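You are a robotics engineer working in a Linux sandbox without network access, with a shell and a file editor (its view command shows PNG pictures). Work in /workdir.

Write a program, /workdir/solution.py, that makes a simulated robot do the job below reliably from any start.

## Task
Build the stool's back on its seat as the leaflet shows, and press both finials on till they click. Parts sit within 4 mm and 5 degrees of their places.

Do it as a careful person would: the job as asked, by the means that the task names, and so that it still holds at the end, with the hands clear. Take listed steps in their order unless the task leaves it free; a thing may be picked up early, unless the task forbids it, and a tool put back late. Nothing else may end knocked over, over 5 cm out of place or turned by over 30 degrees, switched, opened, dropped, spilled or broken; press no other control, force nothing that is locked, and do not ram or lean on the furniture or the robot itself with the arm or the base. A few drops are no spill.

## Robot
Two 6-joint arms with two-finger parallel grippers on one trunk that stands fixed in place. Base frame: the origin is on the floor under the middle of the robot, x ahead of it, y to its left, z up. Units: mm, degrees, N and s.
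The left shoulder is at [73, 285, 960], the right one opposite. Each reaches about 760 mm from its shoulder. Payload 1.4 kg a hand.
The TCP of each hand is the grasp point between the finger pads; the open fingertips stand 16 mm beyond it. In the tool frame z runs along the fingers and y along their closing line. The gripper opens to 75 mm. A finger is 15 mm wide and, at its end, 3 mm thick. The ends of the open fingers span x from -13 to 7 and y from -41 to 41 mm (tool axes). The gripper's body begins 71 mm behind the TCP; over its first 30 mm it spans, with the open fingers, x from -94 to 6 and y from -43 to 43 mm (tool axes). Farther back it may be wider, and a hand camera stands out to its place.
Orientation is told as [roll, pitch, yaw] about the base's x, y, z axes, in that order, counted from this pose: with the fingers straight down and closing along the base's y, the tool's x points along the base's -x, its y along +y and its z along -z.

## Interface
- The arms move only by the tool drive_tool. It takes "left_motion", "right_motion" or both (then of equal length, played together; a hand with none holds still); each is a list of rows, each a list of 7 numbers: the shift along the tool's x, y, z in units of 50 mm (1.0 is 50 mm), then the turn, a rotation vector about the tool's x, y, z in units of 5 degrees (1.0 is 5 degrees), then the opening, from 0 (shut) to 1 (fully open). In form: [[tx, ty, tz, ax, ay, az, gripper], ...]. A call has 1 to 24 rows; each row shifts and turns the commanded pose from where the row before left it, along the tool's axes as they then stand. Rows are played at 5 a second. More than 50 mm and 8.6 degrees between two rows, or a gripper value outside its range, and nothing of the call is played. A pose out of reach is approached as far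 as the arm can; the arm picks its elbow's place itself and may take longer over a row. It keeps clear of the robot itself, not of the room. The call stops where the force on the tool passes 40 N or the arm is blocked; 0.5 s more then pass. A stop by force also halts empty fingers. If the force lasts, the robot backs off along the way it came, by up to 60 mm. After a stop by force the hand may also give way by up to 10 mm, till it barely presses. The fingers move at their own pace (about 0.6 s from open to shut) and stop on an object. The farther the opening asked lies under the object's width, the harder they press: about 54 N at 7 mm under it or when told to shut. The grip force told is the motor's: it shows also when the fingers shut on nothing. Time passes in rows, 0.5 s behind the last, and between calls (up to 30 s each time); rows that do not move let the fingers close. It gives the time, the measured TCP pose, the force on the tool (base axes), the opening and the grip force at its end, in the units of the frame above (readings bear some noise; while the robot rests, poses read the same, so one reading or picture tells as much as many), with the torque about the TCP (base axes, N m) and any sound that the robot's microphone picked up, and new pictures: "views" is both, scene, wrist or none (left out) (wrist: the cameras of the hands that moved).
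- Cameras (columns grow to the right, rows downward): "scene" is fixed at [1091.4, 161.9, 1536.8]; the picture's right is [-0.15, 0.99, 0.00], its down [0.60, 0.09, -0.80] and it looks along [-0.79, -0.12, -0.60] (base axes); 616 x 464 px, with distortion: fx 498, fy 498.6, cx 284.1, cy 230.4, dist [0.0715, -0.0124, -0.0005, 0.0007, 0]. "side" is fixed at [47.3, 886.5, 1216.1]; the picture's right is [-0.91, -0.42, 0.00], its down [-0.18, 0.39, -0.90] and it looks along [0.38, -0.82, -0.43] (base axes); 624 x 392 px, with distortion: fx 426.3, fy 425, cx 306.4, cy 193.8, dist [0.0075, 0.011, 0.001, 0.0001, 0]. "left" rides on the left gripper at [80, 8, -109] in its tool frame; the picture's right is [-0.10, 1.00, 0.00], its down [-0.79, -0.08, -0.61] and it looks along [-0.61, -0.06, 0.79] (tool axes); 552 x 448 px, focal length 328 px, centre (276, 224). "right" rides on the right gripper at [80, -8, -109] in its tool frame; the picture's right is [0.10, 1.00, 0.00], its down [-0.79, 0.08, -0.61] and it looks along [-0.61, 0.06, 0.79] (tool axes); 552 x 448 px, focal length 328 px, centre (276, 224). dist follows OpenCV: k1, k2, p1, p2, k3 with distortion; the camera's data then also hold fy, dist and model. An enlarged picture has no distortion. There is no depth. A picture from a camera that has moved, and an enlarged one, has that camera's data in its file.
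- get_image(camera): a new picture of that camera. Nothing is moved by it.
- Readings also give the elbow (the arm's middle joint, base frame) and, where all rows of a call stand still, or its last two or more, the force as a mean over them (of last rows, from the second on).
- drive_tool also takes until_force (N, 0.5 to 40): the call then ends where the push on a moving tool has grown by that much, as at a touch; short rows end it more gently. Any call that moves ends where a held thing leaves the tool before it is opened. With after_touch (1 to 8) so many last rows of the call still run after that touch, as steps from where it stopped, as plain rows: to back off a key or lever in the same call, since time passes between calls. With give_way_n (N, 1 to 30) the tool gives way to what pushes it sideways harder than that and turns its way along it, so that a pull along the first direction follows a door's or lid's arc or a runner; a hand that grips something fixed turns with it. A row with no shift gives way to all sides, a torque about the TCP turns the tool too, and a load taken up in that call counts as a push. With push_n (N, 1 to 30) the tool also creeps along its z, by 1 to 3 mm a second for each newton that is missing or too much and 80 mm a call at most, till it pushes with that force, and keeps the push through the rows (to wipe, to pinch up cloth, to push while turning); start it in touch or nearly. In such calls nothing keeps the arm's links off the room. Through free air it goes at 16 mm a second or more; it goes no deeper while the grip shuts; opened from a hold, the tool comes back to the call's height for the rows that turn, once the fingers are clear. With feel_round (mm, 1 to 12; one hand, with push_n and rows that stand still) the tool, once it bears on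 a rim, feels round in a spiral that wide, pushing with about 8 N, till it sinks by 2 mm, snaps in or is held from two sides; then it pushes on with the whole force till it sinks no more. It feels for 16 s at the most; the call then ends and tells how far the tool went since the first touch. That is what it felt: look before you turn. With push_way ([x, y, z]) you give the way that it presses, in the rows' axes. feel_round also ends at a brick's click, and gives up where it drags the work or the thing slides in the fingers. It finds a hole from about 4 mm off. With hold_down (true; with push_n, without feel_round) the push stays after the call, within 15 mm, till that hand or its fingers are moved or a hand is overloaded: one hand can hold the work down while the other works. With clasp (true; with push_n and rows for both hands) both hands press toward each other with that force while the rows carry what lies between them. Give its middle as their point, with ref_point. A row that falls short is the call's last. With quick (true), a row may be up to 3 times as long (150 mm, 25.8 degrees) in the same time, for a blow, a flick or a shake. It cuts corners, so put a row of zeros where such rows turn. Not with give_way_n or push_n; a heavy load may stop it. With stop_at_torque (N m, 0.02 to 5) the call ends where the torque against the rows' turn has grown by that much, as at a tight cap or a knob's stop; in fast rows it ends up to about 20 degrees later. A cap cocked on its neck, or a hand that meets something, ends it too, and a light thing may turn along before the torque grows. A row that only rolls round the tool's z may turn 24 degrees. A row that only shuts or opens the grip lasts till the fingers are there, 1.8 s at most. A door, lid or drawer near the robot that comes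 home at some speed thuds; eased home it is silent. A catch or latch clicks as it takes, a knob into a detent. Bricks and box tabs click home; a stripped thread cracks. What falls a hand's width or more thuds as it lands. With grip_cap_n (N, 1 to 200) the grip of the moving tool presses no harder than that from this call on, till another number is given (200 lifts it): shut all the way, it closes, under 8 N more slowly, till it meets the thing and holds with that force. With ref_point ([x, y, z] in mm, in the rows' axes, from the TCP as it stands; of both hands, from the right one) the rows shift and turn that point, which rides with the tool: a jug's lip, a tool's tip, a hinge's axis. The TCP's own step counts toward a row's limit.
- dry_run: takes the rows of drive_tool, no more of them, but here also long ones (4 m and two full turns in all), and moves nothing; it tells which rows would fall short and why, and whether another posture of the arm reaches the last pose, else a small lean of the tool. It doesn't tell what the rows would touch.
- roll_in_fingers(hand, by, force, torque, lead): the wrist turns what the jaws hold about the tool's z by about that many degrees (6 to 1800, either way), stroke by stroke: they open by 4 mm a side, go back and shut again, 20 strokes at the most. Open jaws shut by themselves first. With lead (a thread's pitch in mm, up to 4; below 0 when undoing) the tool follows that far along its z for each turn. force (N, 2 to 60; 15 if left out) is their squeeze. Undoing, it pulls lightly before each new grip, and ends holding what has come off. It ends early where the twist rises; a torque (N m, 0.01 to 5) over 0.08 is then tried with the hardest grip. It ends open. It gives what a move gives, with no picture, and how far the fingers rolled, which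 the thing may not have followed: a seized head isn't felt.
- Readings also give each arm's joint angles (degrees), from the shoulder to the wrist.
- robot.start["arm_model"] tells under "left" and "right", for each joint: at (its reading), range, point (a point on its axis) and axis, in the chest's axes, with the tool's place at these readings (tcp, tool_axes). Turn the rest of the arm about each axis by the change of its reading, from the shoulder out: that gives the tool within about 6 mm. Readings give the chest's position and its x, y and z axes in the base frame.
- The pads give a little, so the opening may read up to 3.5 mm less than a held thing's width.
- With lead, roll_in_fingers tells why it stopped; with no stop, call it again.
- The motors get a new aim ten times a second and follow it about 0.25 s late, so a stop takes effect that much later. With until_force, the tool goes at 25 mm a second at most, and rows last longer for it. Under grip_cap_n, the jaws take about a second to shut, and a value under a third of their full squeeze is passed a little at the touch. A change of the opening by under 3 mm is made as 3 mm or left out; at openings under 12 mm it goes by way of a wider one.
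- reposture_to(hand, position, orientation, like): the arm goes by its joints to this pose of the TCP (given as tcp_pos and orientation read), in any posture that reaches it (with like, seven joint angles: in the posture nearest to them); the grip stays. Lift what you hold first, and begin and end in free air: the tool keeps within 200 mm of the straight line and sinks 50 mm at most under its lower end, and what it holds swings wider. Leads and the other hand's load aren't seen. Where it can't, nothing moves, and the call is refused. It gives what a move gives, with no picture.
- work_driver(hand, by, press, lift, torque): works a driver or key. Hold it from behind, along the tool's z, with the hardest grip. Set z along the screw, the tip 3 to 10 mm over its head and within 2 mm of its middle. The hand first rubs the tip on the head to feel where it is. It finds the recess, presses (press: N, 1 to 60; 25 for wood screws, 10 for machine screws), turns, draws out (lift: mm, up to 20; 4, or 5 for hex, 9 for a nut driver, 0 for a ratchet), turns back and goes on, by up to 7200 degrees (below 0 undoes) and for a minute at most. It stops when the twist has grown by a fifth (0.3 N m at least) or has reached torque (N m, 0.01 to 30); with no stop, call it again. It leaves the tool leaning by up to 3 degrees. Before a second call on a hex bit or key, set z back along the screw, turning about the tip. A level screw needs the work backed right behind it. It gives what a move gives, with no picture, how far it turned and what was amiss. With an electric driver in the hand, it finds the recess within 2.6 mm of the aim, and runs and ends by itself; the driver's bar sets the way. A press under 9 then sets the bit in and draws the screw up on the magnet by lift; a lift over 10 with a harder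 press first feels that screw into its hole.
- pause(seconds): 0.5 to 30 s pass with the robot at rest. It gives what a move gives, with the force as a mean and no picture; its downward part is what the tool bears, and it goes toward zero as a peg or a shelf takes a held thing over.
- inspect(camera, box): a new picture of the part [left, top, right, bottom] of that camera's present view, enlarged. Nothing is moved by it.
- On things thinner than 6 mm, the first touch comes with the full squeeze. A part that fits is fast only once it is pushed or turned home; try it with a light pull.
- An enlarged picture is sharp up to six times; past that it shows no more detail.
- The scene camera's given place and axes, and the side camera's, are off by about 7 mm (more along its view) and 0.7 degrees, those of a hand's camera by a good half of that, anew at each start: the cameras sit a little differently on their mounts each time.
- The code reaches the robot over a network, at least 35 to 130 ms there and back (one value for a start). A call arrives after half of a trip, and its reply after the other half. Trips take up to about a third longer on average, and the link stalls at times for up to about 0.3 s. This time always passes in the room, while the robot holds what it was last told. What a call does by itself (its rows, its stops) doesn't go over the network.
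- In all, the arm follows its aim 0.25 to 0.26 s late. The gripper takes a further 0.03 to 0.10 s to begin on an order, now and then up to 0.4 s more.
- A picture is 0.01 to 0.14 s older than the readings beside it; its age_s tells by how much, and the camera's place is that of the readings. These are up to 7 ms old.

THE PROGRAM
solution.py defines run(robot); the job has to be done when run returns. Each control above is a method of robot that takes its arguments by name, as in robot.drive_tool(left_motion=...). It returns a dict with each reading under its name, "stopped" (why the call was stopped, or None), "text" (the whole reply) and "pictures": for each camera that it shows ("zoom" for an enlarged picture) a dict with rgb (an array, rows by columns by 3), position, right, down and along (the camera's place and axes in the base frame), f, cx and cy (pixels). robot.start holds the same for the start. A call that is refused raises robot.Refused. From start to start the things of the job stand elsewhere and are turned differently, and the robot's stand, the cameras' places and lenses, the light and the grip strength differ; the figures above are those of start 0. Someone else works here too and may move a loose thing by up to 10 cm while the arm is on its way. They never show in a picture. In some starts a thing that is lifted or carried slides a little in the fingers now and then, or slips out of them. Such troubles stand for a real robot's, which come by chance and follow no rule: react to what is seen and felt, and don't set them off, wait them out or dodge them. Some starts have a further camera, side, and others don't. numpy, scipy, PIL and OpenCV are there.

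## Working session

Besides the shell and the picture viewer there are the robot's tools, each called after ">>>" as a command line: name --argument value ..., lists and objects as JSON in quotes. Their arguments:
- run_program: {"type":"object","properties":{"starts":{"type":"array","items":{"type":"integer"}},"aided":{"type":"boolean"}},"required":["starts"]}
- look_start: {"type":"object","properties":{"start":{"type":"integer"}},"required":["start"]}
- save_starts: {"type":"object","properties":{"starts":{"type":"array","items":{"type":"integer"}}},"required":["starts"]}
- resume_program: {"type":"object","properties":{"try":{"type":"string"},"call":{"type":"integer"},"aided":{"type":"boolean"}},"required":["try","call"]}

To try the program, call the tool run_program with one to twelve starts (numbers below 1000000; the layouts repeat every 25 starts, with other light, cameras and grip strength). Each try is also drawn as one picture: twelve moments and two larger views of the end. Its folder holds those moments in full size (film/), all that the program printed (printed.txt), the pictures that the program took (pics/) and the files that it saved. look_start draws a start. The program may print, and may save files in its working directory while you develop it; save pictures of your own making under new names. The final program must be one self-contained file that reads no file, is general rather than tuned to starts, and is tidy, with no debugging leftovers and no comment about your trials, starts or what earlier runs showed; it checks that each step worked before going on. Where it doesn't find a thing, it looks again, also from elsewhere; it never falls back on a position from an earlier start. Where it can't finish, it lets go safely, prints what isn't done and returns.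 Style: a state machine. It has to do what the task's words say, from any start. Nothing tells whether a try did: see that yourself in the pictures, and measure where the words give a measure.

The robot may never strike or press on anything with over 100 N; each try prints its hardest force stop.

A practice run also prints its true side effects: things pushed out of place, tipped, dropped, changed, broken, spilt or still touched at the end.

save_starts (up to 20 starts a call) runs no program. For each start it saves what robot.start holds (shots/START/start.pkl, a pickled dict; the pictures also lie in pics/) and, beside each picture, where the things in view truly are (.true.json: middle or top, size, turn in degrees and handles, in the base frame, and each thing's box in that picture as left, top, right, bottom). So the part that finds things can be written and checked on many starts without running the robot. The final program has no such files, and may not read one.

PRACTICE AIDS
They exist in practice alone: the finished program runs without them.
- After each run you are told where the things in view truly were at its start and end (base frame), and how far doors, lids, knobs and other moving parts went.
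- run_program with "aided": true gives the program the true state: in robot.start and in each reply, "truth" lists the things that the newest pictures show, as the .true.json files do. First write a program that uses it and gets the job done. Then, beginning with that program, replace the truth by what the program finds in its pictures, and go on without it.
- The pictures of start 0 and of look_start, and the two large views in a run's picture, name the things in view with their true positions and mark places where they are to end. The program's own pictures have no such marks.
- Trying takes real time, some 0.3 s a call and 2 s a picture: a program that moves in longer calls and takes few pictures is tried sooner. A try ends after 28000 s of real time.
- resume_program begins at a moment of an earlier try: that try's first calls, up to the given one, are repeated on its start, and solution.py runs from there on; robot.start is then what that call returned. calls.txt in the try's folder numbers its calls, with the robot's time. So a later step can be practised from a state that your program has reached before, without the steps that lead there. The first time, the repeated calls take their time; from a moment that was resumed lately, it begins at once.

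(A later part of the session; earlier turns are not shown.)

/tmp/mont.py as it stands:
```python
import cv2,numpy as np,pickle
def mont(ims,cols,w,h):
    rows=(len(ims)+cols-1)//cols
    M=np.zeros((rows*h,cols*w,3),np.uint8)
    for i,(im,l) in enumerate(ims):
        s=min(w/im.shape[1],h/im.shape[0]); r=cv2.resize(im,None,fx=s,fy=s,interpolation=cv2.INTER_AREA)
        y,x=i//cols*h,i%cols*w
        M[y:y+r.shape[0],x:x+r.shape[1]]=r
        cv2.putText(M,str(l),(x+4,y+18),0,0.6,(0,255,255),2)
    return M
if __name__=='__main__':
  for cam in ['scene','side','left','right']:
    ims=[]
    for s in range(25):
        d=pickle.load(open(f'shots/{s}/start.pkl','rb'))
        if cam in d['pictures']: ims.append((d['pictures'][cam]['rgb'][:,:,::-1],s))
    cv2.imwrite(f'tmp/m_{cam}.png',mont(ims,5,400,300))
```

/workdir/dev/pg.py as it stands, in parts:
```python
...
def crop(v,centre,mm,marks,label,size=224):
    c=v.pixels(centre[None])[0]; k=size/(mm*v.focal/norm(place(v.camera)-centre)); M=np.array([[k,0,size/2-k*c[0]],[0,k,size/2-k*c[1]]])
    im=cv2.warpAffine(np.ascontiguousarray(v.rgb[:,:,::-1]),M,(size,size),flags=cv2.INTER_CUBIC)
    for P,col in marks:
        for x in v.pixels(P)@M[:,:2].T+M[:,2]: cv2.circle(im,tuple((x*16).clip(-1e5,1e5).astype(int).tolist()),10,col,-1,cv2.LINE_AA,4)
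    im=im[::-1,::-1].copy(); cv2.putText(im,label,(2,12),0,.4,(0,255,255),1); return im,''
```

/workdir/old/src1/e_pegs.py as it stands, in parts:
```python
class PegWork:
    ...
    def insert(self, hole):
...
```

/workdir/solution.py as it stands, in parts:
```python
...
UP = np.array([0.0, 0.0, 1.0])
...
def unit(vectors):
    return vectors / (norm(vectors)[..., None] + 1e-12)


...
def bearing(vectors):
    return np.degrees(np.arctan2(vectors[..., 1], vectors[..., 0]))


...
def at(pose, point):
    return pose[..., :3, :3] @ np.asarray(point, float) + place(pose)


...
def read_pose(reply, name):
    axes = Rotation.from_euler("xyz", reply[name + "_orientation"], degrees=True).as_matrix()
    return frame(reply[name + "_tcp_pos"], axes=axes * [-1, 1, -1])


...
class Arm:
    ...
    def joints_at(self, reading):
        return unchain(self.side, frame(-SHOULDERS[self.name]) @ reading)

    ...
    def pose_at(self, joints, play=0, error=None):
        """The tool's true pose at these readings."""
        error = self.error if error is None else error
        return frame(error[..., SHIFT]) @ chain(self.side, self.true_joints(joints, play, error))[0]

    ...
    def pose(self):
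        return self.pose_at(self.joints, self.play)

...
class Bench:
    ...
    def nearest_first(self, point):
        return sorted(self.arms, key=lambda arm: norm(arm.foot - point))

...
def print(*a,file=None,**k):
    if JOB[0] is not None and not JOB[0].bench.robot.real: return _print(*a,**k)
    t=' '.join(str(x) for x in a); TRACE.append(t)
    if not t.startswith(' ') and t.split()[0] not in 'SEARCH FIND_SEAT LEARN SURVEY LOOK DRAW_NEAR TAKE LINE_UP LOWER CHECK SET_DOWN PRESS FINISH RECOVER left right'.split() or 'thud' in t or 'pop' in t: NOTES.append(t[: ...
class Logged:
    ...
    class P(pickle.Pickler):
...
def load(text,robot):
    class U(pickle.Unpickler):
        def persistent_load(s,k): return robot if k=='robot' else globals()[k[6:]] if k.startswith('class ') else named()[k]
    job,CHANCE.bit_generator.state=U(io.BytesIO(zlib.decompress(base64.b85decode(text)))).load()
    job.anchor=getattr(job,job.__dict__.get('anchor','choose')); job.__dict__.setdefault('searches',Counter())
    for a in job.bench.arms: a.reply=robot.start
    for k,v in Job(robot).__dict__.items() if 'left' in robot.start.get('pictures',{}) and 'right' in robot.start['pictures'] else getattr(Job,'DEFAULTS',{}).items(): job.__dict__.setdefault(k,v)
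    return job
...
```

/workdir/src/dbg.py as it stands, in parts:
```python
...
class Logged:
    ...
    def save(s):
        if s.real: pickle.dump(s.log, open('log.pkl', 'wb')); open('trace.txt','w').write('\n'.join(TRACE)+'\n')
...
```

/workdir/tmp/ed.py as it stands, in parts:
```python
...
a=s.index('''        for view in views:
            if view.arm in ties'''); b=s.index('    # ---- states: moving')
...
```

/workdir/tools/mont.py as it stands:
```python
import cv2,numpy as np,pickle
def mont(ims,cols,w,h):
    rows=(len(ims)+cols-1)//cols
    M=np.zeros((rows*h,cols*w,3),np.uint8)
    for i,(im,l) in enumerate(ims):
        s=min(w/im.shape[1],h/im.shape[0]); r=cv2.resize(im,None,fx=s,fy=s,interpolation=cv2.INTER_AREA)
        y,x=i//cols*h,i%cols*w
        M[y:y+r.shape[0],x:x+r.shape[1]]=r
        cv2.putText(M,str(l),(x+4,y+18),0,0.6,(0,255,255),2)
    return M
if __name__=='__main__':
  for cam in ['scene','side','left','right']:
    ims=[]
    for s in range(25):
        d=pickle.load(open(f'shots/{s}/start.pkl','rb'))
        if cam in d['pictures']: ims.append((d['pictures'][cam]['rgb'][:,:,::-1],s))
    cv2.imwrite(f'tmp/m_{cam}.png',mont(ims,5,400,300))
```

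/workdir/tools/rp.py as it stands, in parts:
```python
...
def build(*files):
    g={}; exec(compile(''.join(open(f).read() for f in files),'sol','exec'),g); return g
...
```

```bash
cd /workdir; cat > tmp/q2.py <<'E'
import sys,glob,pickle,time; sys.path.insert(0,'/workdir/tools')
from rp import *
np.set_printoptions(precision=1,suppress=True,linewidth=200)
D='/workdir/runs/'+sys.argv[1]
g=build(D+'/solution.py'); globals().update({k:v for k,v in g.items() if k not in('run','print')})
S=pickle.load(open(D+'/states.pkl','rb')); L=pickle.load(open(D+'/log.pkl','rb'))
class R: start={}; real=False
for (n0,st) in S:
    if st!='draw_near': continue
    job=load(S[n0,st],R); p=job.piece; mid=at(p.pose,p.part.middle); arm=job.bench.nearest_first(mid)[0]; s=arm.name
    out=unit((mid-arm.foot)*[1,1,0]); side=np.cross(UP,out)
    print(n0,'middle',mid,'out',bearing(out).round(),'axis',bearing(p.pose[:3,2]).round())
    for n in range(n0+1,n0+9):
        e=L[n]; r=e['reply']
        if s+'_force' not in r or e['name']=='get_image': continue
        J=arm.joints_at(read_pose(r,s)); P=arm.pose_at(J); tip=at(P,[-3,0,16]); d=tip-mid
        print('  ',n,e['name'],len(e['kw'].get(s+'_motion',[])),'tip out/side/up',np.array([d@out,d@side,d[2]]),'tilt %.0f'%np.degrees(np.arccos(-P[2,2])),J,r[s+'_force'],r[s+'_width'])
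E
for s in 345 370 445; do echo == $s; python tmp/q2.py 038_start$s | cut -c1-200; done
```

```text
== 345
330 middle [ 284.  -366.5  -13. ] out 3.0 axis -59.0
   331 drive_tool 22 tip out/side/up [41.3  2.8 50.1] tilt 62 [-0.6 77.6 47.4 -4.1 86.2 88.1] [0.7, 0.1, 1.9] 0.0
   332 pause 0 tip out/side/up [42.7  2.3 52.7] tilt 63 [-0.6 77.5 47.5 -4.9 86.3 88.2] [0.7, 0.6, 2.0] 0.0
   333 drive_tool 13 tip out/side/up [40.8 -0.5 24.2] tilt 62 [-1.  81.5 45.7 -6.3 85.8 89. ] [-9.1, -0.2, 3.7] 0.0
   334 drive_tool 14 tip out/side/up [42.8  1.1 20.7] tilt 62 [-0.9 82.9 43.8 -6.  85.7 89.2] [-7.1, -0.8, 2.4] 0.0
   335 drive_tool 11 tip out/side/up [45.2  1.   4.6] tilt 62 [-0.8 86.8 39.7 -6.1 85.8 89.2] [-9.1, -0.7, 4.6] 0.0
   336 drive_tool 16 tip out/side/up [ 8.9 -0.8  8.6] tilt 64 [ -1.2  75.3  66.  -23.   85.7  89.1] [6.8, -0.1, -3.4] 0.0
   337 drive_tool 13 tip out/side/up [ 8.4 -1.2 45.2] tilt 64 [ -1.2  69.2  68.6 -18.8  85.8  89.1] [8.2, -1.4, -4.7] 0.0
   338 drive_tool 24 tip out/side/up [-75.8   1.7  76.6] tilt 36 [  8.7  57.8  58.4  31.   97.2 -55.3] [-0.5, -0.1, -3.8] 74.8
344 middle [ 308.1 -348.5  -13. ] out 4.0 axis -163.0
   345 drive_tool 22 tip out/side/up [22.7  1.  41.8] tilt 67 [  0.4  80.9  47.1 -12.   85.5  88.7] [-10.2, -0.4, 3.2] 0.0
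   346 pause 0 tip out/side/up [24.2  0.7 44.5] tilt 67 [  0.4  81.1  46.6 -12.   85.5  88.8] [-9.4, -0.4, 2.8] 0.0
   347 drive_tool 13 tip out/side/up [26.   0.4 23.3] tilt 68 [  0.6  85.4  43.4 -13.8  86.1  89.3] [-10.3, -0.6, 5.6] 0.0
   348 drive_tool 14 tip out/side/up [28.2  1.4 23.1] tilt 68 [  0.6  86.4  41.3 -12.9  85.8  89.5] [-10.3, -1.2, 4.4] 0.0
   349 drive_tool 11 tip out/side/up [30.8  0.5 10.9] tilt 69 [  0.5  90.4  36.9 -13.4  85.6  89.6] [-8.0, -0.2, 4.5] 0.0
   350 drive_tool 14 tip out/side/up [ 9.7  0.3 14.1] tilt 71 [  0.4  82.7  55.3 -26.4  85.7  89.6] [8.2, 0.4, -4.5] 0.0
   351 drive_tool 13 tip out/side/up [ 8.9  0.4 50.7] tilt 71 [  0.4  75.9  59.9 -23.7  85.7  89.6] [6.4, -0.2, -3.9] 0.0
   352 drive_tool 12 tip out/side/up [-145.6   -2.2  118.8] tilt 37 [-0.8 45.3 69.7 32.  78.9 28. ] [8.4, 0.6, -0.3] 75.0
357 middle [ 307.  -342.5  -13. ] out 4.0 axis -48.0
   358 drive_tool 19 tip out/side/up [25.5 -1.1 47.5] tilt 67 [  0.8  80.7  46.7 -12.   85.7  88.6] [-8.8, 0.7, 3.0] 0.0
   359 pause 0 tip out/side/up [26.7 -1.  50.4] tilt 68 [  0.8  80.7  46.8 -12.6  85.7  89.2] [-9.2, -0.3, 3.4] 0.0
   360 drive_tool 13 tip out/side/up [25.5  1.1 23.8] tilt 68 [  1.1  84.8  44.5 -14.1  86.2  89.4] [-10.4, -0.3, 4.4] 0.0
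   361 drive_tool 14 tip out/side/up [27.4  1.1 24.4] tilt 68 [  1.   85.6  43.2 -14.4  85.7  89.8] [-9.0, -0.8, 2.7] 0.0
   362 drive_tool 11 tip out/side/up [30.1  0.7  9.2] tilt 69 [  1.   90.1  38.1 -14.3  85.6  89.7] [-9.6, -0.1, 6.1] 0.0
   363 drive_tool 13 tip out/side/up [ 9.8  0.8 12.4] tilt 71 [  0.9  82.9  55.4 -26.7  85.7  89.7] [8.9, -0.5, -3.0] 0.0
   364 drive_tool 13 tip out/side/up [ 8.4  0.  47.4] tilt 71 [  0.8  76.3  60.4 -24.7  85.7  89.8] [7.8, -0.2, -4.7] 0.0
   365 drive_tool 15 tip out/side/up [-134.9   35.4  129.7] tilt 32 [10.  55.4 45.3 52.1 99.5 23.9] [0.9, -0.3, -2.3] 74.8
== 370
324 middle [ 283.5 -367.3  -13. ] out 2.0 axis -59.0
   325 drive_tool 19 tip out/side/up [44.8 -4.3 47.3] tilt 62 [-1.3 80.  42.9 -1.6 85.4 89.2] [-5.6, -1.1, 1.8] 0.0
   326 pause 0 tip out/side/up [46.2 -4.5 49.2] tilt 62 [-1.3 80.2 42.6 -2.  85.5 89.3] [-5.9, 0.2, 2.3] 0.0
   327 drive_tool 13 tip out/side/up [44.8 -4.9 21.8] tilt 62 [-1.3 84.  40.9 -3.9 85.6 89.2] [-8.8, -0.1, 3.3] 0.0
   328 drive_tool 14 tip out/side/up [43.6 -0.4 22.5] tilt 62 [-0.8 83.3 42.  -4.2 86.  89.2] [-10.8, -0.5, 3.8] 0.0
   329 drive_tool 11 tip out/side/up [45.8 -0.4  4.8] tilt 63 [-0.9 87.4 38.5 -5.6 85.9 89.4] [-11.0, 0.1, 5.0] 0.0
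   330 drive_tool 15 tip out/side/up [ 8.4 -1.9  8.7] tilt 64 [ -1.2  75.3  65.7 -22.5  85.7  89.4] [7.7, 0.0, -2.9] 0.0
   331 drive_tool 13 tip out/side/up [ 7.4 -2.7 45.8] tilt 64 [ -1.3  69.1  68.8 -18.9  85.8  89.4] [7.2, -0.3, -4.3] 0.0
   332 drive_tool 10 tip out/side/up [-133.2    3.5  141.2] tilt 36 [-1.9 39.7 75.  32.6 81.7 47. ] [7.4, 0.6, 0.4] 74.9
337 middle [ 255.3 -372.1  -13. ] out 2.0 axis -73.0
   338 drive_tool 22 tip out/side/up [39.9 -4.9 43. ] tilt 55 [-1.8 70.9 57.1 -0.3 85.5 88.1] [-8.8, 0.4, 1.3] 0.0
   339 pause 0 tip out/side/up [41.1 -4.5 44.6] tilt 56 [-1.8 70.9 56.9 -0.4 85.6 88.9] [-8.1, -0.2, 3.2] 0.0
   340 drive_tool 13 tip out/side/up [42.  -4.6 19.3] tilt 56 [-1.7 74.6 55.7 -3.2 85.7 88.9] [-9.5, 0.7, 2.6] 0.0
   341 drive_tool 14 tip out/side/up [43.4 -0.5 19.8] tilt 56 [-1.3 74.9 55.1 -3.  85.9 89. ] [-9.3, 0.0, 3.2] 0.0
   342 drive_tool 11 tip out/side/up [44.8  0.   0.6] tilt 56 [-1.3 78.3 52.9 -4.4 85.8 88.9] [-9.1, -0.7, 3.3] 0.0
   343 drive_tool 15 tip out/side/up [ 8.6 -0.8  5.9] tilt 58 [ -1.6  68.8  74.3 -18.2  85.8  88.9] [7.5, 0.8, -2.6] 0.0
   344 drive_tool 13 tip out/side/up [ 8.9 -1.4 45. ] tilt 58 [ -1.7  62.9  75.6 -13.1  85.7  88.9] [5.7, -0.1, -2.5] 0.0
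   345 drive_tool 8 tip out/side/up [-50.5   3.2  63.6] tilt 28 [-0.4 66.2 40.6 48.5 88.6 64.5] [-6.9, -0.3, -1.7] 74.9
== 445
320 middle [ 280.8 -369.5  -13. ] out 2.0 axis -59.0
   321 drive_tool 24 tip out/side/up [22.9  5.7 72.7] tilt 58 [-0.1 69.7 51.1  4.3 86.5 64.8] [0.7, 0.2, 1.7] 0.0
   322 drive_tool 5 tip out/side/up [36.1  3.2 37.7] tilt 60 [-0.6 76.6 50.8 -4.9 86.4 88.5] [-9.9, 0.6, 2.9] 0.0
   323 pause 0 tip out/side/up [39.   2.9 43.1] tilt 61 [-0.6 76.7 50.5 -5.7 86.3 88.7] [-7.7, 0.3, 2.0] 0.0
   324 drive_tool 13 tip out/side/up [40.3  0.1 22.4] tilt 62 [-0.9 80.4 48.3 -7.5 86.  89.1] [-9.4, 0.2, 3.0] 0.0
   325 drive_tool 14 tip out/side/up [41.6  0.9 20. ] tilt 62 [-0.9 81.2 47.2 -7.4 86.  89.2] [-8.4, -0.5, 3.0] 0.0
   326 drive_tool 11 tip out/side/up [45.3  1.4  4.5] tilt 62 [-0.8 85.4 42.  -6.5 85.9 89.4] [-9.4, -0.2, 5.0] 0.0
   327 drive_tool 15 tip out/side/up [10.4  1.1  8.2] tilt 64 [ -1.1  74.7  66.7 -22.5  85.7  89.3] [7.8, -0.3, -3.3] 0.0
   328 drive_tool 13 tip out/side/up [10.3  1.7 46.8] tilt 64 [ -1.   68.5  69.3 -18.5  85.7  89.3] [7.4, -0.5, -4.0] 0.0
334 middle [ 267.4 -366.1  -13. ] out 3.0 axis -71.0
   335 drive_tool 19 tip out/side/up [43.4  3.  51.3] tilt 62 [-0.3 72.6 57.5 -9.2 86.4 88.3] [0.9, 0.3, 0.5] 0.0
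   336 pause 0 tip out/side/up [44.4  2.7 52.7] tilt 63 [ -0.4  72.7  57.6 -10.   86.4  88.6] [1.2, -0.7, 2.1] 0.0
   337 drive_tool 13 tip out/side/up [41.9  0.9 24.4] tilt 62 [ -0.6  76.3  56.7 -12.3  86.   89.1] [-7.4, -1.5, 3.3] 0.0
   338 drive_tool 12 tip out/side/up [44.5  0.8  4.7] tilt 63 [ -0.6  80.4  53.6 -13.8  85.9  89.1] [-8.2, 0.8, 3.9] 0.0
   339 drive_tool 15 tip out/side/up [7.8 0.9 7.3] tilt 64 [ -0.9  71.6  73.9 -26.5  85.5  89.1] [6.5, 0.1, -2.1] 0.0
   340 drive_tool 13 tip out/side/up [ 6.6  0.7 46.1] tilt 63 [ -1.   65.1  76.7 -22.5  85.5  89.1] [7.0, -0.9, -3.9] 0.0
   341 drive_tool 7 tip out/side/up [-40.5  -7.9  41.1] tilt 31 [ 0.8 66.5 47.4 38.5 95.3 85.2] [-1.6, -0.5, -1.3] 74.8
   342 pause 0 tip out/side/up [-44.5  -7.8  40.3] tilt 30 [ 0.8 66.5 47.  39.9 95.3 84.9] [-1.1, -0.3, -2.5] 74.8
```

```bash
cd /workdir; grep -n -E "post|POST|not|SEARCH|RECOVER" runs/038_start334/trace.txt | cut -c1-190 | head -70; cat runs/038_start334/printed.txt | tail -20 | cut -c1-200
```

```text
79: SHORT 147 right row 1 (row 1: the arm can't take that pose from this posture; short by 0.0 mm and 4.0 degrees)
105: SHORT 177 right row 1 (row 1: the arm can't take that pose from this posture; short by 0.0 mm and 3.0 degrees)
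149:TAKE #229 t=474 left post no. 2 at [ 116.5 -252.9   76.2] cost 7 tilt 61 head -22 -> left post
151:   fit post #234 l [ 124.6 -252.8  -17.8] moved [ 0.3 -0.1 -0. ] lean 0.2@80 yaw -0.1 q 0.28
152:the post is not seen in front of the hand
153:RECOVER #234 t=486 
154:TAKE #235 t=488 right post no. 1 at [ 117.  -392.4   76.2] cost 7 tilt 61 head 0 -> left post
156:   fit post #238 r [ 119.8 -397.2  -23.6] moved [-0.1 -0.   0.3] lean 1.0@73 yaw -0.4 q 0.69
162:   fit post #253 r [ 42.4 121.2  30.7] moved [-1.   0.1  1. ] lean 1.6@-29 yaw 8.3 q 0.82
163:   fit post #253 l [ 43.9 121.6  21.4] moved [-0.6 -0.2 -8.3] lean 1.4@-56 yaw 8.3 q 0.65
164:   fit post #253 rl [ 42.5 121.   30.6] moved [-0.4  0.3  0.9] lean 1.8@-17 yaw 8.3 q 0.60
165:   fit post #253 rl [ 42.4 120.9  30.6] moved [-0.1  0.7  0.8] lean 1.9@-8 yaw 8.3 q 0.60
169:   fit post #258 rl [ 49.7 122.4   4.9] moved [ 3.8  0.  -1.4] lean 0.8@9 yaw 7.8 q 0.64
170:   fit post #258 rl [ 48.8 122.6   4.6] moved [ 8.   0.3 -1.9] lean 3.8@2 yaw 7.8 q 0.62
174:   fit post #262 rl [ 47.3 121.8   6.8] moved [1.1 0.5 0.1] lean 1.8@17 yaw 7.3 q 0.60
175:   fit post #262 rl [ 46.9 122.    6.6] moved [ 4.4  0.6 -0.4] lean 3.9@8 yaw 7.3 q 0.64
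179:   fit post #267 rl [ 48.4 126.    2.5] moved [-1.1  0.8 -5.2] lean 0.7@-135 yaw 7.6 q 0.82
183:   fit post #272 rl [ 47.9 123.4   5.5] moved [-0.5  1.1 -0.2] lean 0.5@-165 yaw 7.5 q 0.70
188: SHORT 274 right row 1 (row 1: the arm can't take that pose from this posture; short by 0.0 mm and 3.0 degrees)
189:   fit post #278 rl [ 48.8 122.8 -19.6] moved [-0.2 -0.1  0.4] lean 0.3@-176 yaw 7.5 q 0.58
191:   fit post #284 rr [ 123.4 -254.6  -28.1] moved [ 5.9 -2.1 -5.1] lean 0.6@-160 yaw -0.0 q 0.61
193:   fit post #290 rr [ 132.5 -247.8  -23.8] moved [-22.3   5.9 -15.7] lean 92.2@-10 yaw 170.1 q 0.30
194:   fit post #290 rr [ 347.4 -274.6  -74.2] moved [  9.5  -3.1 -12.1] lean 59.6@-179 yaw 176.1 q 0.23
195:the post is not where it was
196:RECOVER #290 t=608 
197:SEARCH #291 t=612 
199:   fit post #300 rr [ 106.5 -256.2  -26.7] moved [-18.5 -29.6 -11.1] lean 90.8@8 yaw -172.0 q 0.24
200:   fit post #300 rr [ 313.4 -232.9    6.1] moved [ -7.  -30.9   6.2] lean 99.8@-174 yaw 12.2 q 0.27
201:TAKE #300 t=626 right post no. 12 at [ 255.8 -238.9  -14.1] cost 30 tilt 40 head 1 -> (array([-40., -55.,  12.]), 90)
202:   fit post #303 r [ 349.6 -216.9  -13.1] moved [-5.3 19.4 -0.6] lean 90.9@-178 yaw 3.9 q 0.10
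203:the post is not seen in front of the hand
204:RECOVER #303 t=634 
206:   fit post #310 rr [ 339.8 -235.5  -12. ] moved [-15.1   1.3  -1.9] lean 92.3@-178 yaw 1.8 q 0.01
207:   fit post #310 rr [ 136.2 -258.   -14.1] moved [-21.8  -2.4  -3.8] lean 92.1@9 yaw -172.1 q 0.00
209:   fit post #318 ll [285.9  15.7 -43.7] moved [-11.2  -8.7  -5.3] lean 74.6@-111 yaw -121.5 q 0.19
210:   fit post #318 ll [ 210.3 -125.4   16.6] moved [ 5.3 13.3 -4.5] lean 109.5@52 yaw -129.1 q 0.12
211:the post is not where it was
212:RECOVER #318 t=663 
213:SEARCH #319 t=666 
214:SEARCH #322 t=670 
215:SEARCH #325 t=676 
216:SEARCH #328 t=681 
217:SEARCH #331 t=687 
219:   fit post #340 rr [ 395.2 -141.1  -33.4] moved [-0.  0.  0.] lean 82.1@-161 yaw -160.8 q 0.00
220:   fit post #340 rr [ 208.6 -203.1  -33.4] moved [-0.  0.  0.] lean 82.1@18 yaw 19.2 q 0.00
221:SEARCH #340 t=706 
223:   fit post #349 rr [ 122.1 -254.8  -27.2] moved [-0.5 -1.6 -6.5] lean 8.2@79 yaw -0.3 q 0.60
225:   fit post #355 rr [ 147.7 -246.3  -25.6] moved [-18.8  -4.6   3. ] lean 82.2@0 yaw 1.7 q 0.25
226:   fit post #355 rr [ 368.2 -238.2  -23.6] moved [5.3 6.4 6.8] lean 81.2@178 yaw -179.2 q 0.23
227:the post is not where it was
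228:RECOVER #355 t=738 
229:SEARCH #356 t=743 
230:SEARCH #359 t=747 
232:   fit post #368 rr [ 128.5 -250.5  -33. ] moved [-0.5 10.9 -2.7] lean 81.4@29 yaw 25.8 q 0.26
233:   fit post #368 rr [ 299.7 -156.    -6.5] moved [-2.9 11.5  5.4] lean 92.1@-152 yaw 24.1 q 0.27
235:   fit post #374 rr [ 373.6 -133.3  -23. ] moved [-0.1  0.3 -1.2] lean 86.8@-158 yaw -159.3 q 0.00
236:   fit post #374 rr [ 190.6 -205.6  -26.9] moved [ 1.4 -0.3 -1.7] lean 84.8@21 yaw 21.1 q 0.00
237:the post is not where it was
238:RECOVER #374 t=777 
239:SEARCH #375 t=782 
240:SEARCH #378 t=786 
242:   fit post #387 rr [ 258.  -234.5   -6.8] moved [-1.6  6.  24.2] lean 82.9@-172 yaw -176.9 q 0.28
243:   fit post #387 rr [  60.9 -242.8  -19.9] moved [-2.6 13.2 10.1] lean 83.5@1 yaw -0.9 q 0.27
245:   fit post #393 rr [ 414.7 -164.7  -20.4] moved [-0.3  0.1  0.2] lean 87.2@-165 yaw -166.9 q 0.00
246:   fit post #393 rr [ 222.7 -212.9  -20.5] moved [ 0.1  0.  -0. ] lean 87.3@14 yaw 13.0 q 0.00
247:the post is not where it was
248:RECOVER #393 t=814 
249:SEARCH #394 t=817 
251:   fit post #403 rr [ 180.9 -388.   -19.6] moved [-3.6  3.  -7.7] lean 91.7@-52 yaw 124.0 q 0.00
252:   fit post #403 rr [ 311.9 -560.    -8.1] moved [  8.6 -10.5  -1.6] lean 94.8@126 yaw -54.8 q 0.00
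the post is not seen in front of the hand | the post is not where it was | the post is not seen in front of the hand | the post is not where it was | the post is not where it was | the post is not whe
```

```bash
cd /workdir; sed -n 140,415p src/c_parts.py
```

```text
    part.probes = np.array(2 * ends + sides + 2 * ends)
    angles, ways, tilts = combinations(np.arange(-50, 51, 5), [90, -90], np.arange(-20, 46, 5))
    part.allow(hand_pose(132 * heading(angles) + 20 * UP, angles + ways, tilts), (angles / 25) ** 2,
               (tilts / 40) ** 2 + (15 - tilts).clip(0))  # it is lined up best with the fingers raised
    return part


def joined(pieces):
    """Pegs in their places, as one shape."""
    edges = [each.part.edges @ each.pose[:3, :3].T + np.outer([1, 0, 0], place(each.pose)) for each in pieces]
    balls = [moved_balls(each.pose, each.part.balls) for each in pieces]
    return Part("group", "pale", np.vstack(edges), np.vstack(balls))


SPINDLE = make_peg("spindle", [(0, 6), (24, 6), (52, 8.5), (68, 8.5), (144, 5), (158, 5), (164, 2.75)], 17, 64, 50)
POST = make_peg("post", [(0, 8), (20, 8), (20, 12), (36, 12), (42.5, 9.5), (59, 12), (88, 12), (134, 9.5), (142, 13),
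                         (150, 13), (150, 8), (180, 8), (183, 6.5), (183, 5), (191, 5), (194, 3.5)], 24, 68, 59)
FINIAL, RAIL = make_finial(), make_rail()
PIN = turned_part("pin", [(0, 8), (3, 6.5), (3, 5), (11, 5), (14, 3.5)], 1.0)  # what the rail leaves free of a post
WORK_AREA = np.array([[-230.0, -610], [350, 600]])
RACK_TOP, RACK_FLOOR, RACK_RIM = -3.0, -23.0, 25.0
PLAIN, SURE, CERTAIN = 0.35, 0.55, 0.8  # shares of its outline at which a part counts as seen


def edge_scores(view, part, poses, points, normals, reach):
    """How well the picture shows an edge of this part at each point, for each pose; and where it is too dark."""
    local = (inverse(view.camera) @ poses).astype(np.float32)
    spots = apply(local, points.astype(np.float32))
    turned = normals.astype(np.float32) @ local[:, :3, :3].transpose(0, 2, 1)
    tangents = spots[..., :2] / np.maximum(spots[..., 2:], 1)
    pixels, outward = tangents * view.focal + view.centre, unit(turned[..., :2] - tangents * turned[..., 2:])
    deep, inner, outer, far = (view.sample(view.layer(part.tint_at(poses[0])), pixels + way * outward)
                               for way in (-reach - 1.5, -reach, reach, reach + 1.5))
    step = np.log((inner[..., :3] + 12) / (outer[..., :3] + 12))
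    mean = step.mean(-1, keepdims=True)
    contrast = np.sqrt(0.3 * mean[..., 0] ** 2 + 1.5 * ((step - mean) ** 2).sum(-1))
    fading = np.clip((deep[..., 3] - far[..., 3]) / 0.3, -1, 1)
    scores = np.minimum(deep[..., 3] / 0.3, 1) * (0.7 * contrast / (contrast + 0.15) + 0.3 * fading)
    dark = (deep[..., 0] < 45) & (deep[..., 3] < 0.15)
    return np.where(dark, 0.25, scores), dark


def fit(part, views, pose, spread, about=None, rounds=20):
    """The pose near this one whose outline the views show best, and the share of the outline that they show.

    spread is the doubt in shift and turn along the axes of the frame about.
    """
    about = frame(at(pose, part.middle)) if about is None else about
    spread = np.array(spread, float)

    def posed(changes):
        return about @ frame(changes[:, :3] * spread[:3], changes[:, 3:] * spread[3:]) @ inverse(about) @ pose

    def outlines(best):
        for view in views:
            points, normals = part.outline(place(inverse(best) @ view.camera))
            shown = view.shows(apply(best, points))
            if shown.sum() > 5:
                yield view, points[shown], normals[shown]

    def ranked(changes, shown, reach):
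        poses, worth = posed(changes), -0.25 * (changes ** 2).sum(1)
        for view, points, normals in shown:
            worth += edge_scores(view, part, poses, points, normals, reach)[0].sum(1)
        return changes[np.argsort(-worth)]

    trials = np.vstack([np.zeros(6), 1.2 * CHANCE.normal(size=(60 * rounds, 6))]) * (spread > 0)
    lines = (np.eye(6)[spread > 0, None] * np.linspace(-1, 1, 17)[:, None] ** 3).reshape(-1, 6) * 2
    for number, reach in enumerate(np.geomspace(3.5, 1.0, rounds)):
        if number % 4 == 0:
            shown = list(outlines(posed(trials[:1])[0]))
        elite = ranked(trials, shown, reach)[:max(12, 40 - 2 * number)]
        a, b, c = elite[CHANCE.integers(len(elite), size=(3, 110))]
        noise = CHANCE.normal(size=a.shape) * (CHANCE.random(a.shape) < 0.35) * 0.6 * 0.85 ** number * (spread > 0)
        trials = np.vstack([elite, a + CHANCE.uniform(0, 0.9, (len(a), 1)) * (b - c) + noise]
                           + [elite[0] + lines] * (number % 3 == 1))
    best = posed(trials[:4].mean(0)[None])
    results = [edge_scores(view, part, best, points, normals, 1.5) for view, points, normals in outlines(best[0])]
    good = sum((scores > 0.38).sum() for scores, _ in results)
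    return best[0], good / (sum((1 - 0.7 * dark).sum() for _, dark in results) + 5)


def tie_to_mates(view, mates, about, screen):
    """Corrects a view by the shapes that stand in place, one after the other; the balls screen hide some of them."""
    view.screens.append(screen + [0, 0, 0, 3])
    for mate, spread in mates:
        found, quality = fit(mate, [view], np.eye(4), spread, about)
        if quality > PLAIN:
            view.correction = inverse(found) @ view.correction
    view.screens.pop()


def tie_in_height(view, better, part, pose):
    """Corrects a view so that it shows a part at the same height as a better one does."""
    spread = [2.5, 2.5, 5, 1.5, 1.5, 0]
    (own, own_quality), (true, quality) = (fit(part, [each], pose, spread) for each in (view, better))
    rise = (place(true) - place(own)) * UP
    if min(own_quality, quality) > SURE and norm(rise) < 8:
        view.correction = frame(rise) @ view.correction


def peaks(image, least, apart):
    """The local maxima of an image that reach least, highest first."""
    tops = np.argwhere((image >= least) & (image == cv2.dilate(image, np.ones((apart, apart)))))
    return [tuple(top) for top in tops[np.argsort(-image[tuple(tops.T)])]]


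def find_pegs(views, low, high):
    """The spindles and posts that stand in the rack between two corners, as part and pose."""
    columns = []
    for height in np.arange(12, 130, 13):
        plans = [view.plan(view.layer("pale"), low, high, height, 2.0) for view in views]
        pale = [np.where(plan[..., 0] < 40, 0.5, np.minimum(plan[..., 3] / 0.6, 1)) for plan, _ in plans]
        columns.append(np.prod(np.array(pale) + 0.05, 0) ** (1.5 / len(views)))
    standing, points = cv2.GaussianBlur(np.mean(columns, 0).astype(np.float32), (0, 0), 1.5), plans[0][1]
    feet = [frame(np.r_[points[spot][:2], RACK_FLOOR]) for spot in peaks(standing, 0.5, 19)[:14]]
    pegs = []
    for part, count, least in ((POST, 2, SURE), (SPINDLE, 6, PLAIN)):
        fits = [fit(part, views, foot, [3, 3, 1, 0.8, 0.8, 0], rounds=10) for foot in feet]
        best = [k for k in np.argsort([-quality for _, quality in fits])[:count] if fits[k][1] > least]
        pegs += [(part, frame(np.r_[at(fits[k][0], part.middle)[:2], RACK_FLOOR])) for k in best]
        feet = [foot for k, foot in enumerate(feet) if k not in best]
    return pegs


def find_rack(views):
    """Two corners of the largest red thing on the table."""
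    votes = []
    for view in views:
        (red, points), (pale, _) = (view.plan(view.layer(tint), *WORK_AREA, -9.0, 3.0) for tint in ("red", "pale"))
        hidden = (red[..., 3] < 0.5) & ((red[..., 0] < 75) | (pale[..., 3] > 0.5))
        votes.append(np.where(hidden, 0, 2 * red[..., 3] - 1))
    red = cv2.GaussianBlur(np.sum(votes, 0).astype(np.float32), (0, 0), 1.0) > 0.4
    red = cv2.morphologyEx(red.astype(np.uint8), cv2.MORPH_OPEN, np.ones((3, 3)))
    stats = cv2.connectedComponentsWithStats(red)[2]
    left, top, columns, rows, _ = max(stats[1:], key=lambda row: row[4], default=np.zeros(5))
    if min(columns, rows) < 30:
        raise Trouble("the rack was not found")
    return points[top, left, :2], points[top + rows - 1, left + columns - 1, :2]


def share_shown(part, view, pose):
    if not view.frames(at(pose, part.middle)[None])[0]:
        return 0.0
    return view.shows(apply(pose, part.outline(place(inverse(pose) @ view.camera))[0][::3])).mean()


def likely_poses(part, view, low, high):
    """Poses in which the part might lie on a top between two corners, and how well their slices match the view."""
    step = 8.0 if part is RAIL else 4.0
    x, y = combinations(np.arange(low[0], high[0], step), np.arange(low[1], high[1], step))
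    spots = np.c_[x, y, 0 * x]
    spots[:, 2] = view.space.ground(spots)
    turns = spun(np.arange(0, 360, 360 if part is FINIAL else 8)) @ part.lying
    eye, (red, _, _, likeness) = place(view.camera), cv2.split(view.layer(part.tint_at(part.lying)))
    if part.turned:
        likeness *= np.clip(4 * (red / (cv2.blur(red, (61, 61)) + 1) - 0.7), 0, 1)
    for ball in [ball for name, balls in view.space.things.items() if name not in view.ignore for ball in balls]:
        if view.frames(ball[None, :3])[0]:
            radius = (ball[3] + 5) * view.focal / norm(ball[:3] - eye) + 2
            cv2.circle(likeness, view.pixels(ball[None, :3])[0].astype(int).tolist(), int(radius), 0, -1)
    core = apply(turns, part.probes[[len(part.probes) // 2], :3])[:, 0]
    likely = np.nonzero(view.sample(likeness, view.pixels(spots + core[:, None])) > 0.3)
    poses, scores = frame(spots[likely[1]]) @ turns[likely[0]], []
    for some in np.array_split(poses, len(poses) // 2000 + 1):
        centres = apply(some, part.probes[:, :3])
        across = unit(np.cross(part.probes[:, 4:] @ some[:, :3, :3].transpose(0, 2, 1), centres - eye))
        inner, outer = (view.sample(likeness, view.pixels(centres + across * reach[:, None]))
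                        for reach in (0.5 * part.probes[:, 3], part.probes[:, 3] + 5))
        scores.append(np.minimum(inner - outer, 0.5).mean(1))
    scores = np.concatenate(scores)
    poses, scores = poses[scores > 0.05], scores[scores > 0.05]
    free = view.space.gap(moved_balls(poses, part.balls), view.ignore) > -8
    return poses[free], scores[free]


def find_lying(part, views, low, high):
    """Poses in which the views agree that this part lies on a top, with their quality, the best first."""
    tables = [likely_poses(part, view, low, high) for view in views]
    middles = [at(poses, part.middle) for poses, _ in tables]
    guesses = []
    for (poses, scores), own in zip(tables, middles):
        left = scores.copy()
        for _ in range(5):
            if left.max(initial=0) < 0.15:
                break
            pose, middle = poses[left.argmax()], own[left.argmax()]
            left[norm(own - middle) < 25] = 0
            opinions = [(others[norm(theirs - middle) < 14].max(initial=0), norm(place(view.camera) - middle), view)
                        for view, (_, others), theirs in zip(views, tables, middles)
                        if share_shown(part, view, pose) > 0.7]
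            if opinions:
                support = sum(score for score, _, _ in opinions) / (len(opinions) + 0.3)
                guesses.append((support, pose, max(opinions, key=lambda opinion: opinion[0] - opinion[1] / 2000)[2]))
    found = []
    for support, pose, view in sorted(guesses, key=lambda guess: -guess[0]):
        apart = all(norm(at(pose, part.middle) - at(other, part.middle)) > 25 for other, _ in found)
        if support > 0.12 and len(found) < 4 and apart:
            found.append(settle(part, [view], pose, rounds=10))
    return sorted((pair for pair in found if pair[1] > SURE), key=lambda pair: -pair[1])


def settle(part, views, pose, rounds=20):
    """Fits a part that rests near this pose. It has no quality off the bench, mostly hidden or inside another thing."""
    pose, quality = fit_resting(part, views, pose, rounds)
    middle, balls, view = at(pose, part.middle)[:2], moved_balls(pose, part.balls), views[0]
    others = [thing for name, thing in view.space.things.items() if name not in view.ignore and part.turned]
    return pose, quality * ((WORK_AREA[0] < middle).all() and (middle < WORK_AREA[1]).all()
                            and max(share_shown(part, view, pose) for view in views) > 0.5
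                            and (ball_distance(balls[:, :3], others) - balls[:, 3]).min() > -7)


def fit_resting(part, views, pose, rounds):
    """A peg may lie either way round; with two views, a peg or the rail may also lean on something."""
    middle, leaning = at(pose, part.middle), len(views) > 1
    about = frame(middle) @ spun(bearing(pose[:3, 2]))
    if part is FINIAL:
        return fit_finial(views, pose, rounds)
    if part is RAIL:
        level, quality = fit(part, views, pose, [6, 6, 1, 0.3, 0.3, 7], frame(place(pose)), rounds + 4)
        if quality > 0.88 or not leaning:
            return level, quality
        tilted = fit(part, views, level, [8, 8, 12, 8, 8, 5], rounds=rounds + 12)
        return tilted if tilted[1] > quality + 0.05 else (level, quality)
    if lean(pose) < 35:
        return fit(part, views, pose, [3, 3, 2, 1, 1, 0], rounds=rounds)
    spread = [8, 4, 2 + 6 * leaning, 0, 1.5 + 5 * leaning, 5]
    trials = [fit(part, views, about @ spun(yaw) @ inverse(about) @ pose, spread, about, rounds) for yaw in (0, 180)]
    return max(trials, key=lambda trial: trial[1])


POSTURES = np.concatenate([spun(np.linspace(0, 360, int(30 * np.sin(np.radians(tilt))) + 1, endpoint=False))
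                           @ frame(turn=[0, tilt, 0]) for tilt in np.r_[0, np.linspace(79, 180, 8)]])


def match_postures(view, middle):
    """How well the view shows a finial in each of the POSTURES near middle, and where its ball then is."""
    cut = Cutout(view, middle, 28, 16, 1.0)
    shown = view.shows(cut.points[::3, ::3].reshape(-1, 3)).reshape(len(cut.points[::3]), -1).astype(np.float32)
    telling = cv2.resize(shown, cut.red.shape) * np.clip((cut.red - 30) / 25, 0, 1)
    wood, light = np.clip((cut.likeness - 0.58) / 0.2, -1, 1) * telling - 0.15, np.log(cut.red + 12)

    def shape(pose, *rings):
        return cut.shape((np.vstack(rings) - FINIAL.middle) @ pose[:3, :3].T)

    def mean_light(pose, *rings):
        mask = shape(pose, *rings)
        return under(mask / mask.sum(), light)

    ball, scores, middles = np.clip(15.3 - np.hypot(*np.mgrid[-28:29, -28:29]), 0, 1), [], []
    for pose in POSTURES:
        match = under(np.maximum(ball, shape(pose, ring(0, 10.5), ring(4, 10.5), ring(11, 8.5))), wood)
        facing = pose[:3, 2] @ cut.axes[:, 2] - 0.2
        if facing > 0:  # then its bore shows, darker than all sides of its underside
            arcs = np.add.outer([0, 90, 180, 270], [-25, 0, 25])
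            sides = [mean_light(pose, ring(0, 7, arc), ring(0, 9, arc)) for arc in arcs]
            match += 80 * facing * np.clip((np.min(sides, 0) - mean_light(pose, ring(0, 3.5))) / 0.2 - 0.5, -1, 1)
        scores.append(match.max())
        middles.append(middle + cut.shifts.reshape(-1, 3)[match.argmax()])
    return np.array(scores), np.array(middles)


def fit_finial(views, pose, rounds):
    """A finial stands or lies, and may rarely rest on its ball; it may have rolled since it had this pose."""
    middle, tilts = at(pose, FINIAL.middle), lean(POSTURES)
    views = [view for view in views if share_shown(FINIAL, view, pose) > 0.6] or views
    matches = [match_postures(view, middle) for view in views]
    best = np.argmax(sum(scores for scores, _ in matches) - 25 * (tilts > 80))
    height = middle[2] + 7 * (int(tilts[best] < 35) - int(lean(pose) < 35))
    fits = []
    for view, (_, middles) in zip(views, matches):
        sight = middles[best] - place(view.camera)
        spot = middles[best] + sight * (height - middles[best, 2]) / sight[2]
        guess = frame(spot) @ POSTURES[best] @ frame(-FINIAL.middle)
        fits.append(fit(FINIAL, [view], guess, [1.2, 1.2, 0, 0, 0, 3], rounds=rounds))
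    return max(fits, key=lambda pair: pair[1])[0], np.mean([quality for _, quality in fits])
```

View /workdir/runs/038_start334/film.png

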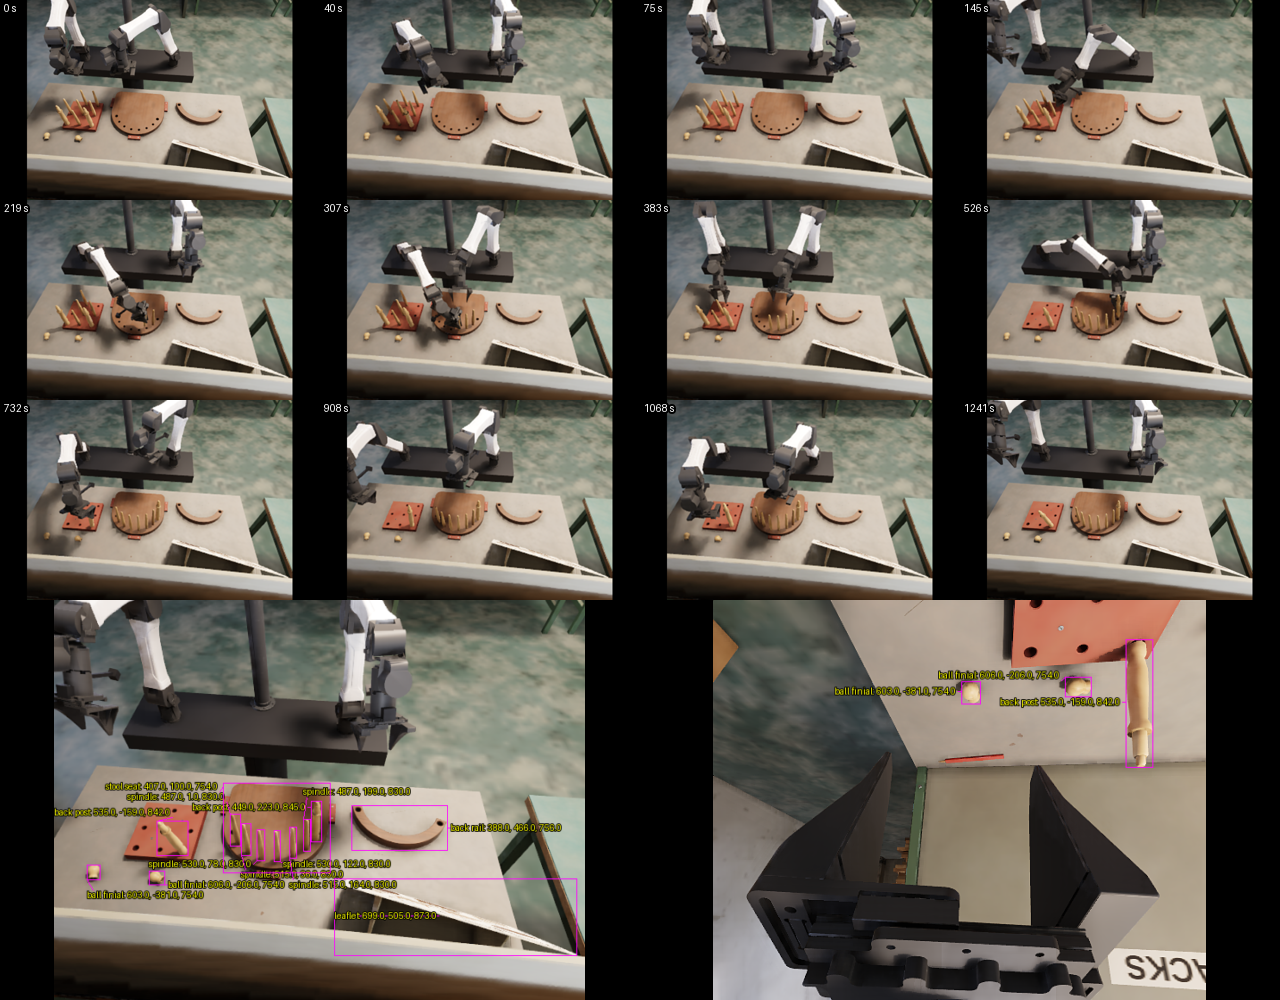

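```bash
cd /workdir; rm -f tmp/a.png; python - <<'E'
from PIL import Image, ImageDraw
import glob
fs=sorted(glob.glob('runs/038_start334/film/*'))
print(Image.open(fs[0]).size)
W=Image.new('RGB',(1600,900))
for i,f in enumerate(fs):
    im=Image.open(f); w,h=im.size
    c=im.crop((int(.05*w),int(.42*h),int(.38*w),int(.75*h))).resize((400,300),Image.LANCZOS)
    ImageDraw.Draw(c).text((3,3),f.split('/')[-1],fill='yellow')
    W.paste(c,(i%4*400,i//4*300))
W.save('tmp/a.png')
E
sed -n 1,12p runs/038_start334/trace.txt | cut -c1-200; grep -n -E "TAKE|touch|stopp" runs/038_start334/trace.txt | head -12 | cut -c1-200; sed -n 149,152p runs/038_start334/trace.txt | cut -c1-200
```

```text
(640, 400)
FIND_SEAT #0 t=0 
LEARN #3 t=4 
left 7 zero [-0.2  0.6 -0.4  2.7  0.1  1.7] foot [-336.3  202.4  191.1] lens [ 0.8 -0.5 -1.2 -0.2 -0.  -0.1] sag [-0.2 -0.4  0.2] white [110.6 100.2  89. ] 8:0.6 8:0.4 8:0.7 8:0.4 6:0.8 8:1.0 5:0.9
right 6 zero [-0.8  0.2  0.4  1.6  1.  -1.3] foot [-343.1 -393.8  192.1] lens [ 0.8 -2.4 -7.2 -0.  -0.3 -0.1] sag [-0.2 -0.4  0.1] white [110.2 100.2  89.3] 8:0.9 8:0.8 7:0.6 8:0.3 8:0.8 5:2.3
SURVEY #43 t=66 
  boxes [('rack', -49.0, -417.0, 142.0, -228.0)]
   pos [ 117.  -392.4] pos [ 116.5 -252.9] spi [ -23.8 -253.1] spi [  46.8 -392.3] spi [ -23.3 -321.3] spi [ 116.6 -322.9] spi [  46.6 -322.5] spi [  45.3 -254.1] rai [-35.1 315.1] -12 fin [ 206.5 -31
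TAKE #64 t=96 left spindle no. 3 at [ -23.8 -253.1   60.6] cost 5 tilt 54 head -52 -> spindle 6
   fit group #69 l [8.1 0.5 1. ] moved [6.6 0.9 3.9] lean 0.7@140 yaw -0.2 q 0.52
   fit spindle #69 l [ -16.6 -253.6  -20.5] moved [ 0.3 -0.8 -0.2] lean 0.5@96 yaw -0.2 q 0.81
   approach left 2 miss [-0.1  0.8 -0.9] bias [ 0.1 -0.1 -0.4  0.4  0.1 -0. ]
   grip 200 w 15.5 F [-2.9  4.6  2. ]
8:TAKE #64 t=96 left spindle no. 3 at [ -23.8 -253.1   60.6] cost 5 tilt 54 head -52 -> spindle 6
33:TAKE #93 t=184 right spindle no. 4 at [  46.8 -392.3   60.6] cost 7 tilt 54 head 0 -> spindle 5
55:TAKE #120 t=246 right spindle no. 8 at [  45.3 -254.1   60.6] cost 6 tilt 54 head 0 -> spindle 4
81:TAKE #151 t=312 right spindle no. 5 at [ -23.3 -321.3   60.6] cost 6 tilt 54 head -22 -> spindle 3
107:TAKE #181 t=376 right spindle no. 7 at [  46.6 -322.5   60.6] cost 5 tilt 54 head 7 -> spindle 2
128:TAKE #204 t=422 right spindle no. 6 at [ 116.6 -322.9   60.6] cost 5 tilt 54 head 7 -> spindle 1
149:TAKE #229 t=474 left post no. 2 at [ 116.5 -252.9   76.2] cost 7 tilt 61 head -22 -> left post
154:TAKE #235 t=488 right post no. 1 at [ 117.  -392.4   76.2] cost 7 tilt 61 head 0 -> left post
201:TAKE #300 t=626 right post no. 12 at [ 255.8 -238.9  -14.1] cost 30 tilt 40 head 1 -> (array([-40., -55.,  12.]), 90)
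TAKE #229 t=474 left post no. 2 at [ 116.5 -252.9   76.2] cost 7 tilt 61 head -22 -> left post
   fit group #234 l [8.5 0.7 4.9] moved [7.6 0.5 5.3] lean 0.1@148 yaw -0.1 q 0.55
   fit post #234 l [ 124.6 -252.8  -17.8] moved [ 0.3 -0.1 -0. ] lean 0.2@80 yaw -0.1 q 0.28
the post is not seen in front of the hand
```

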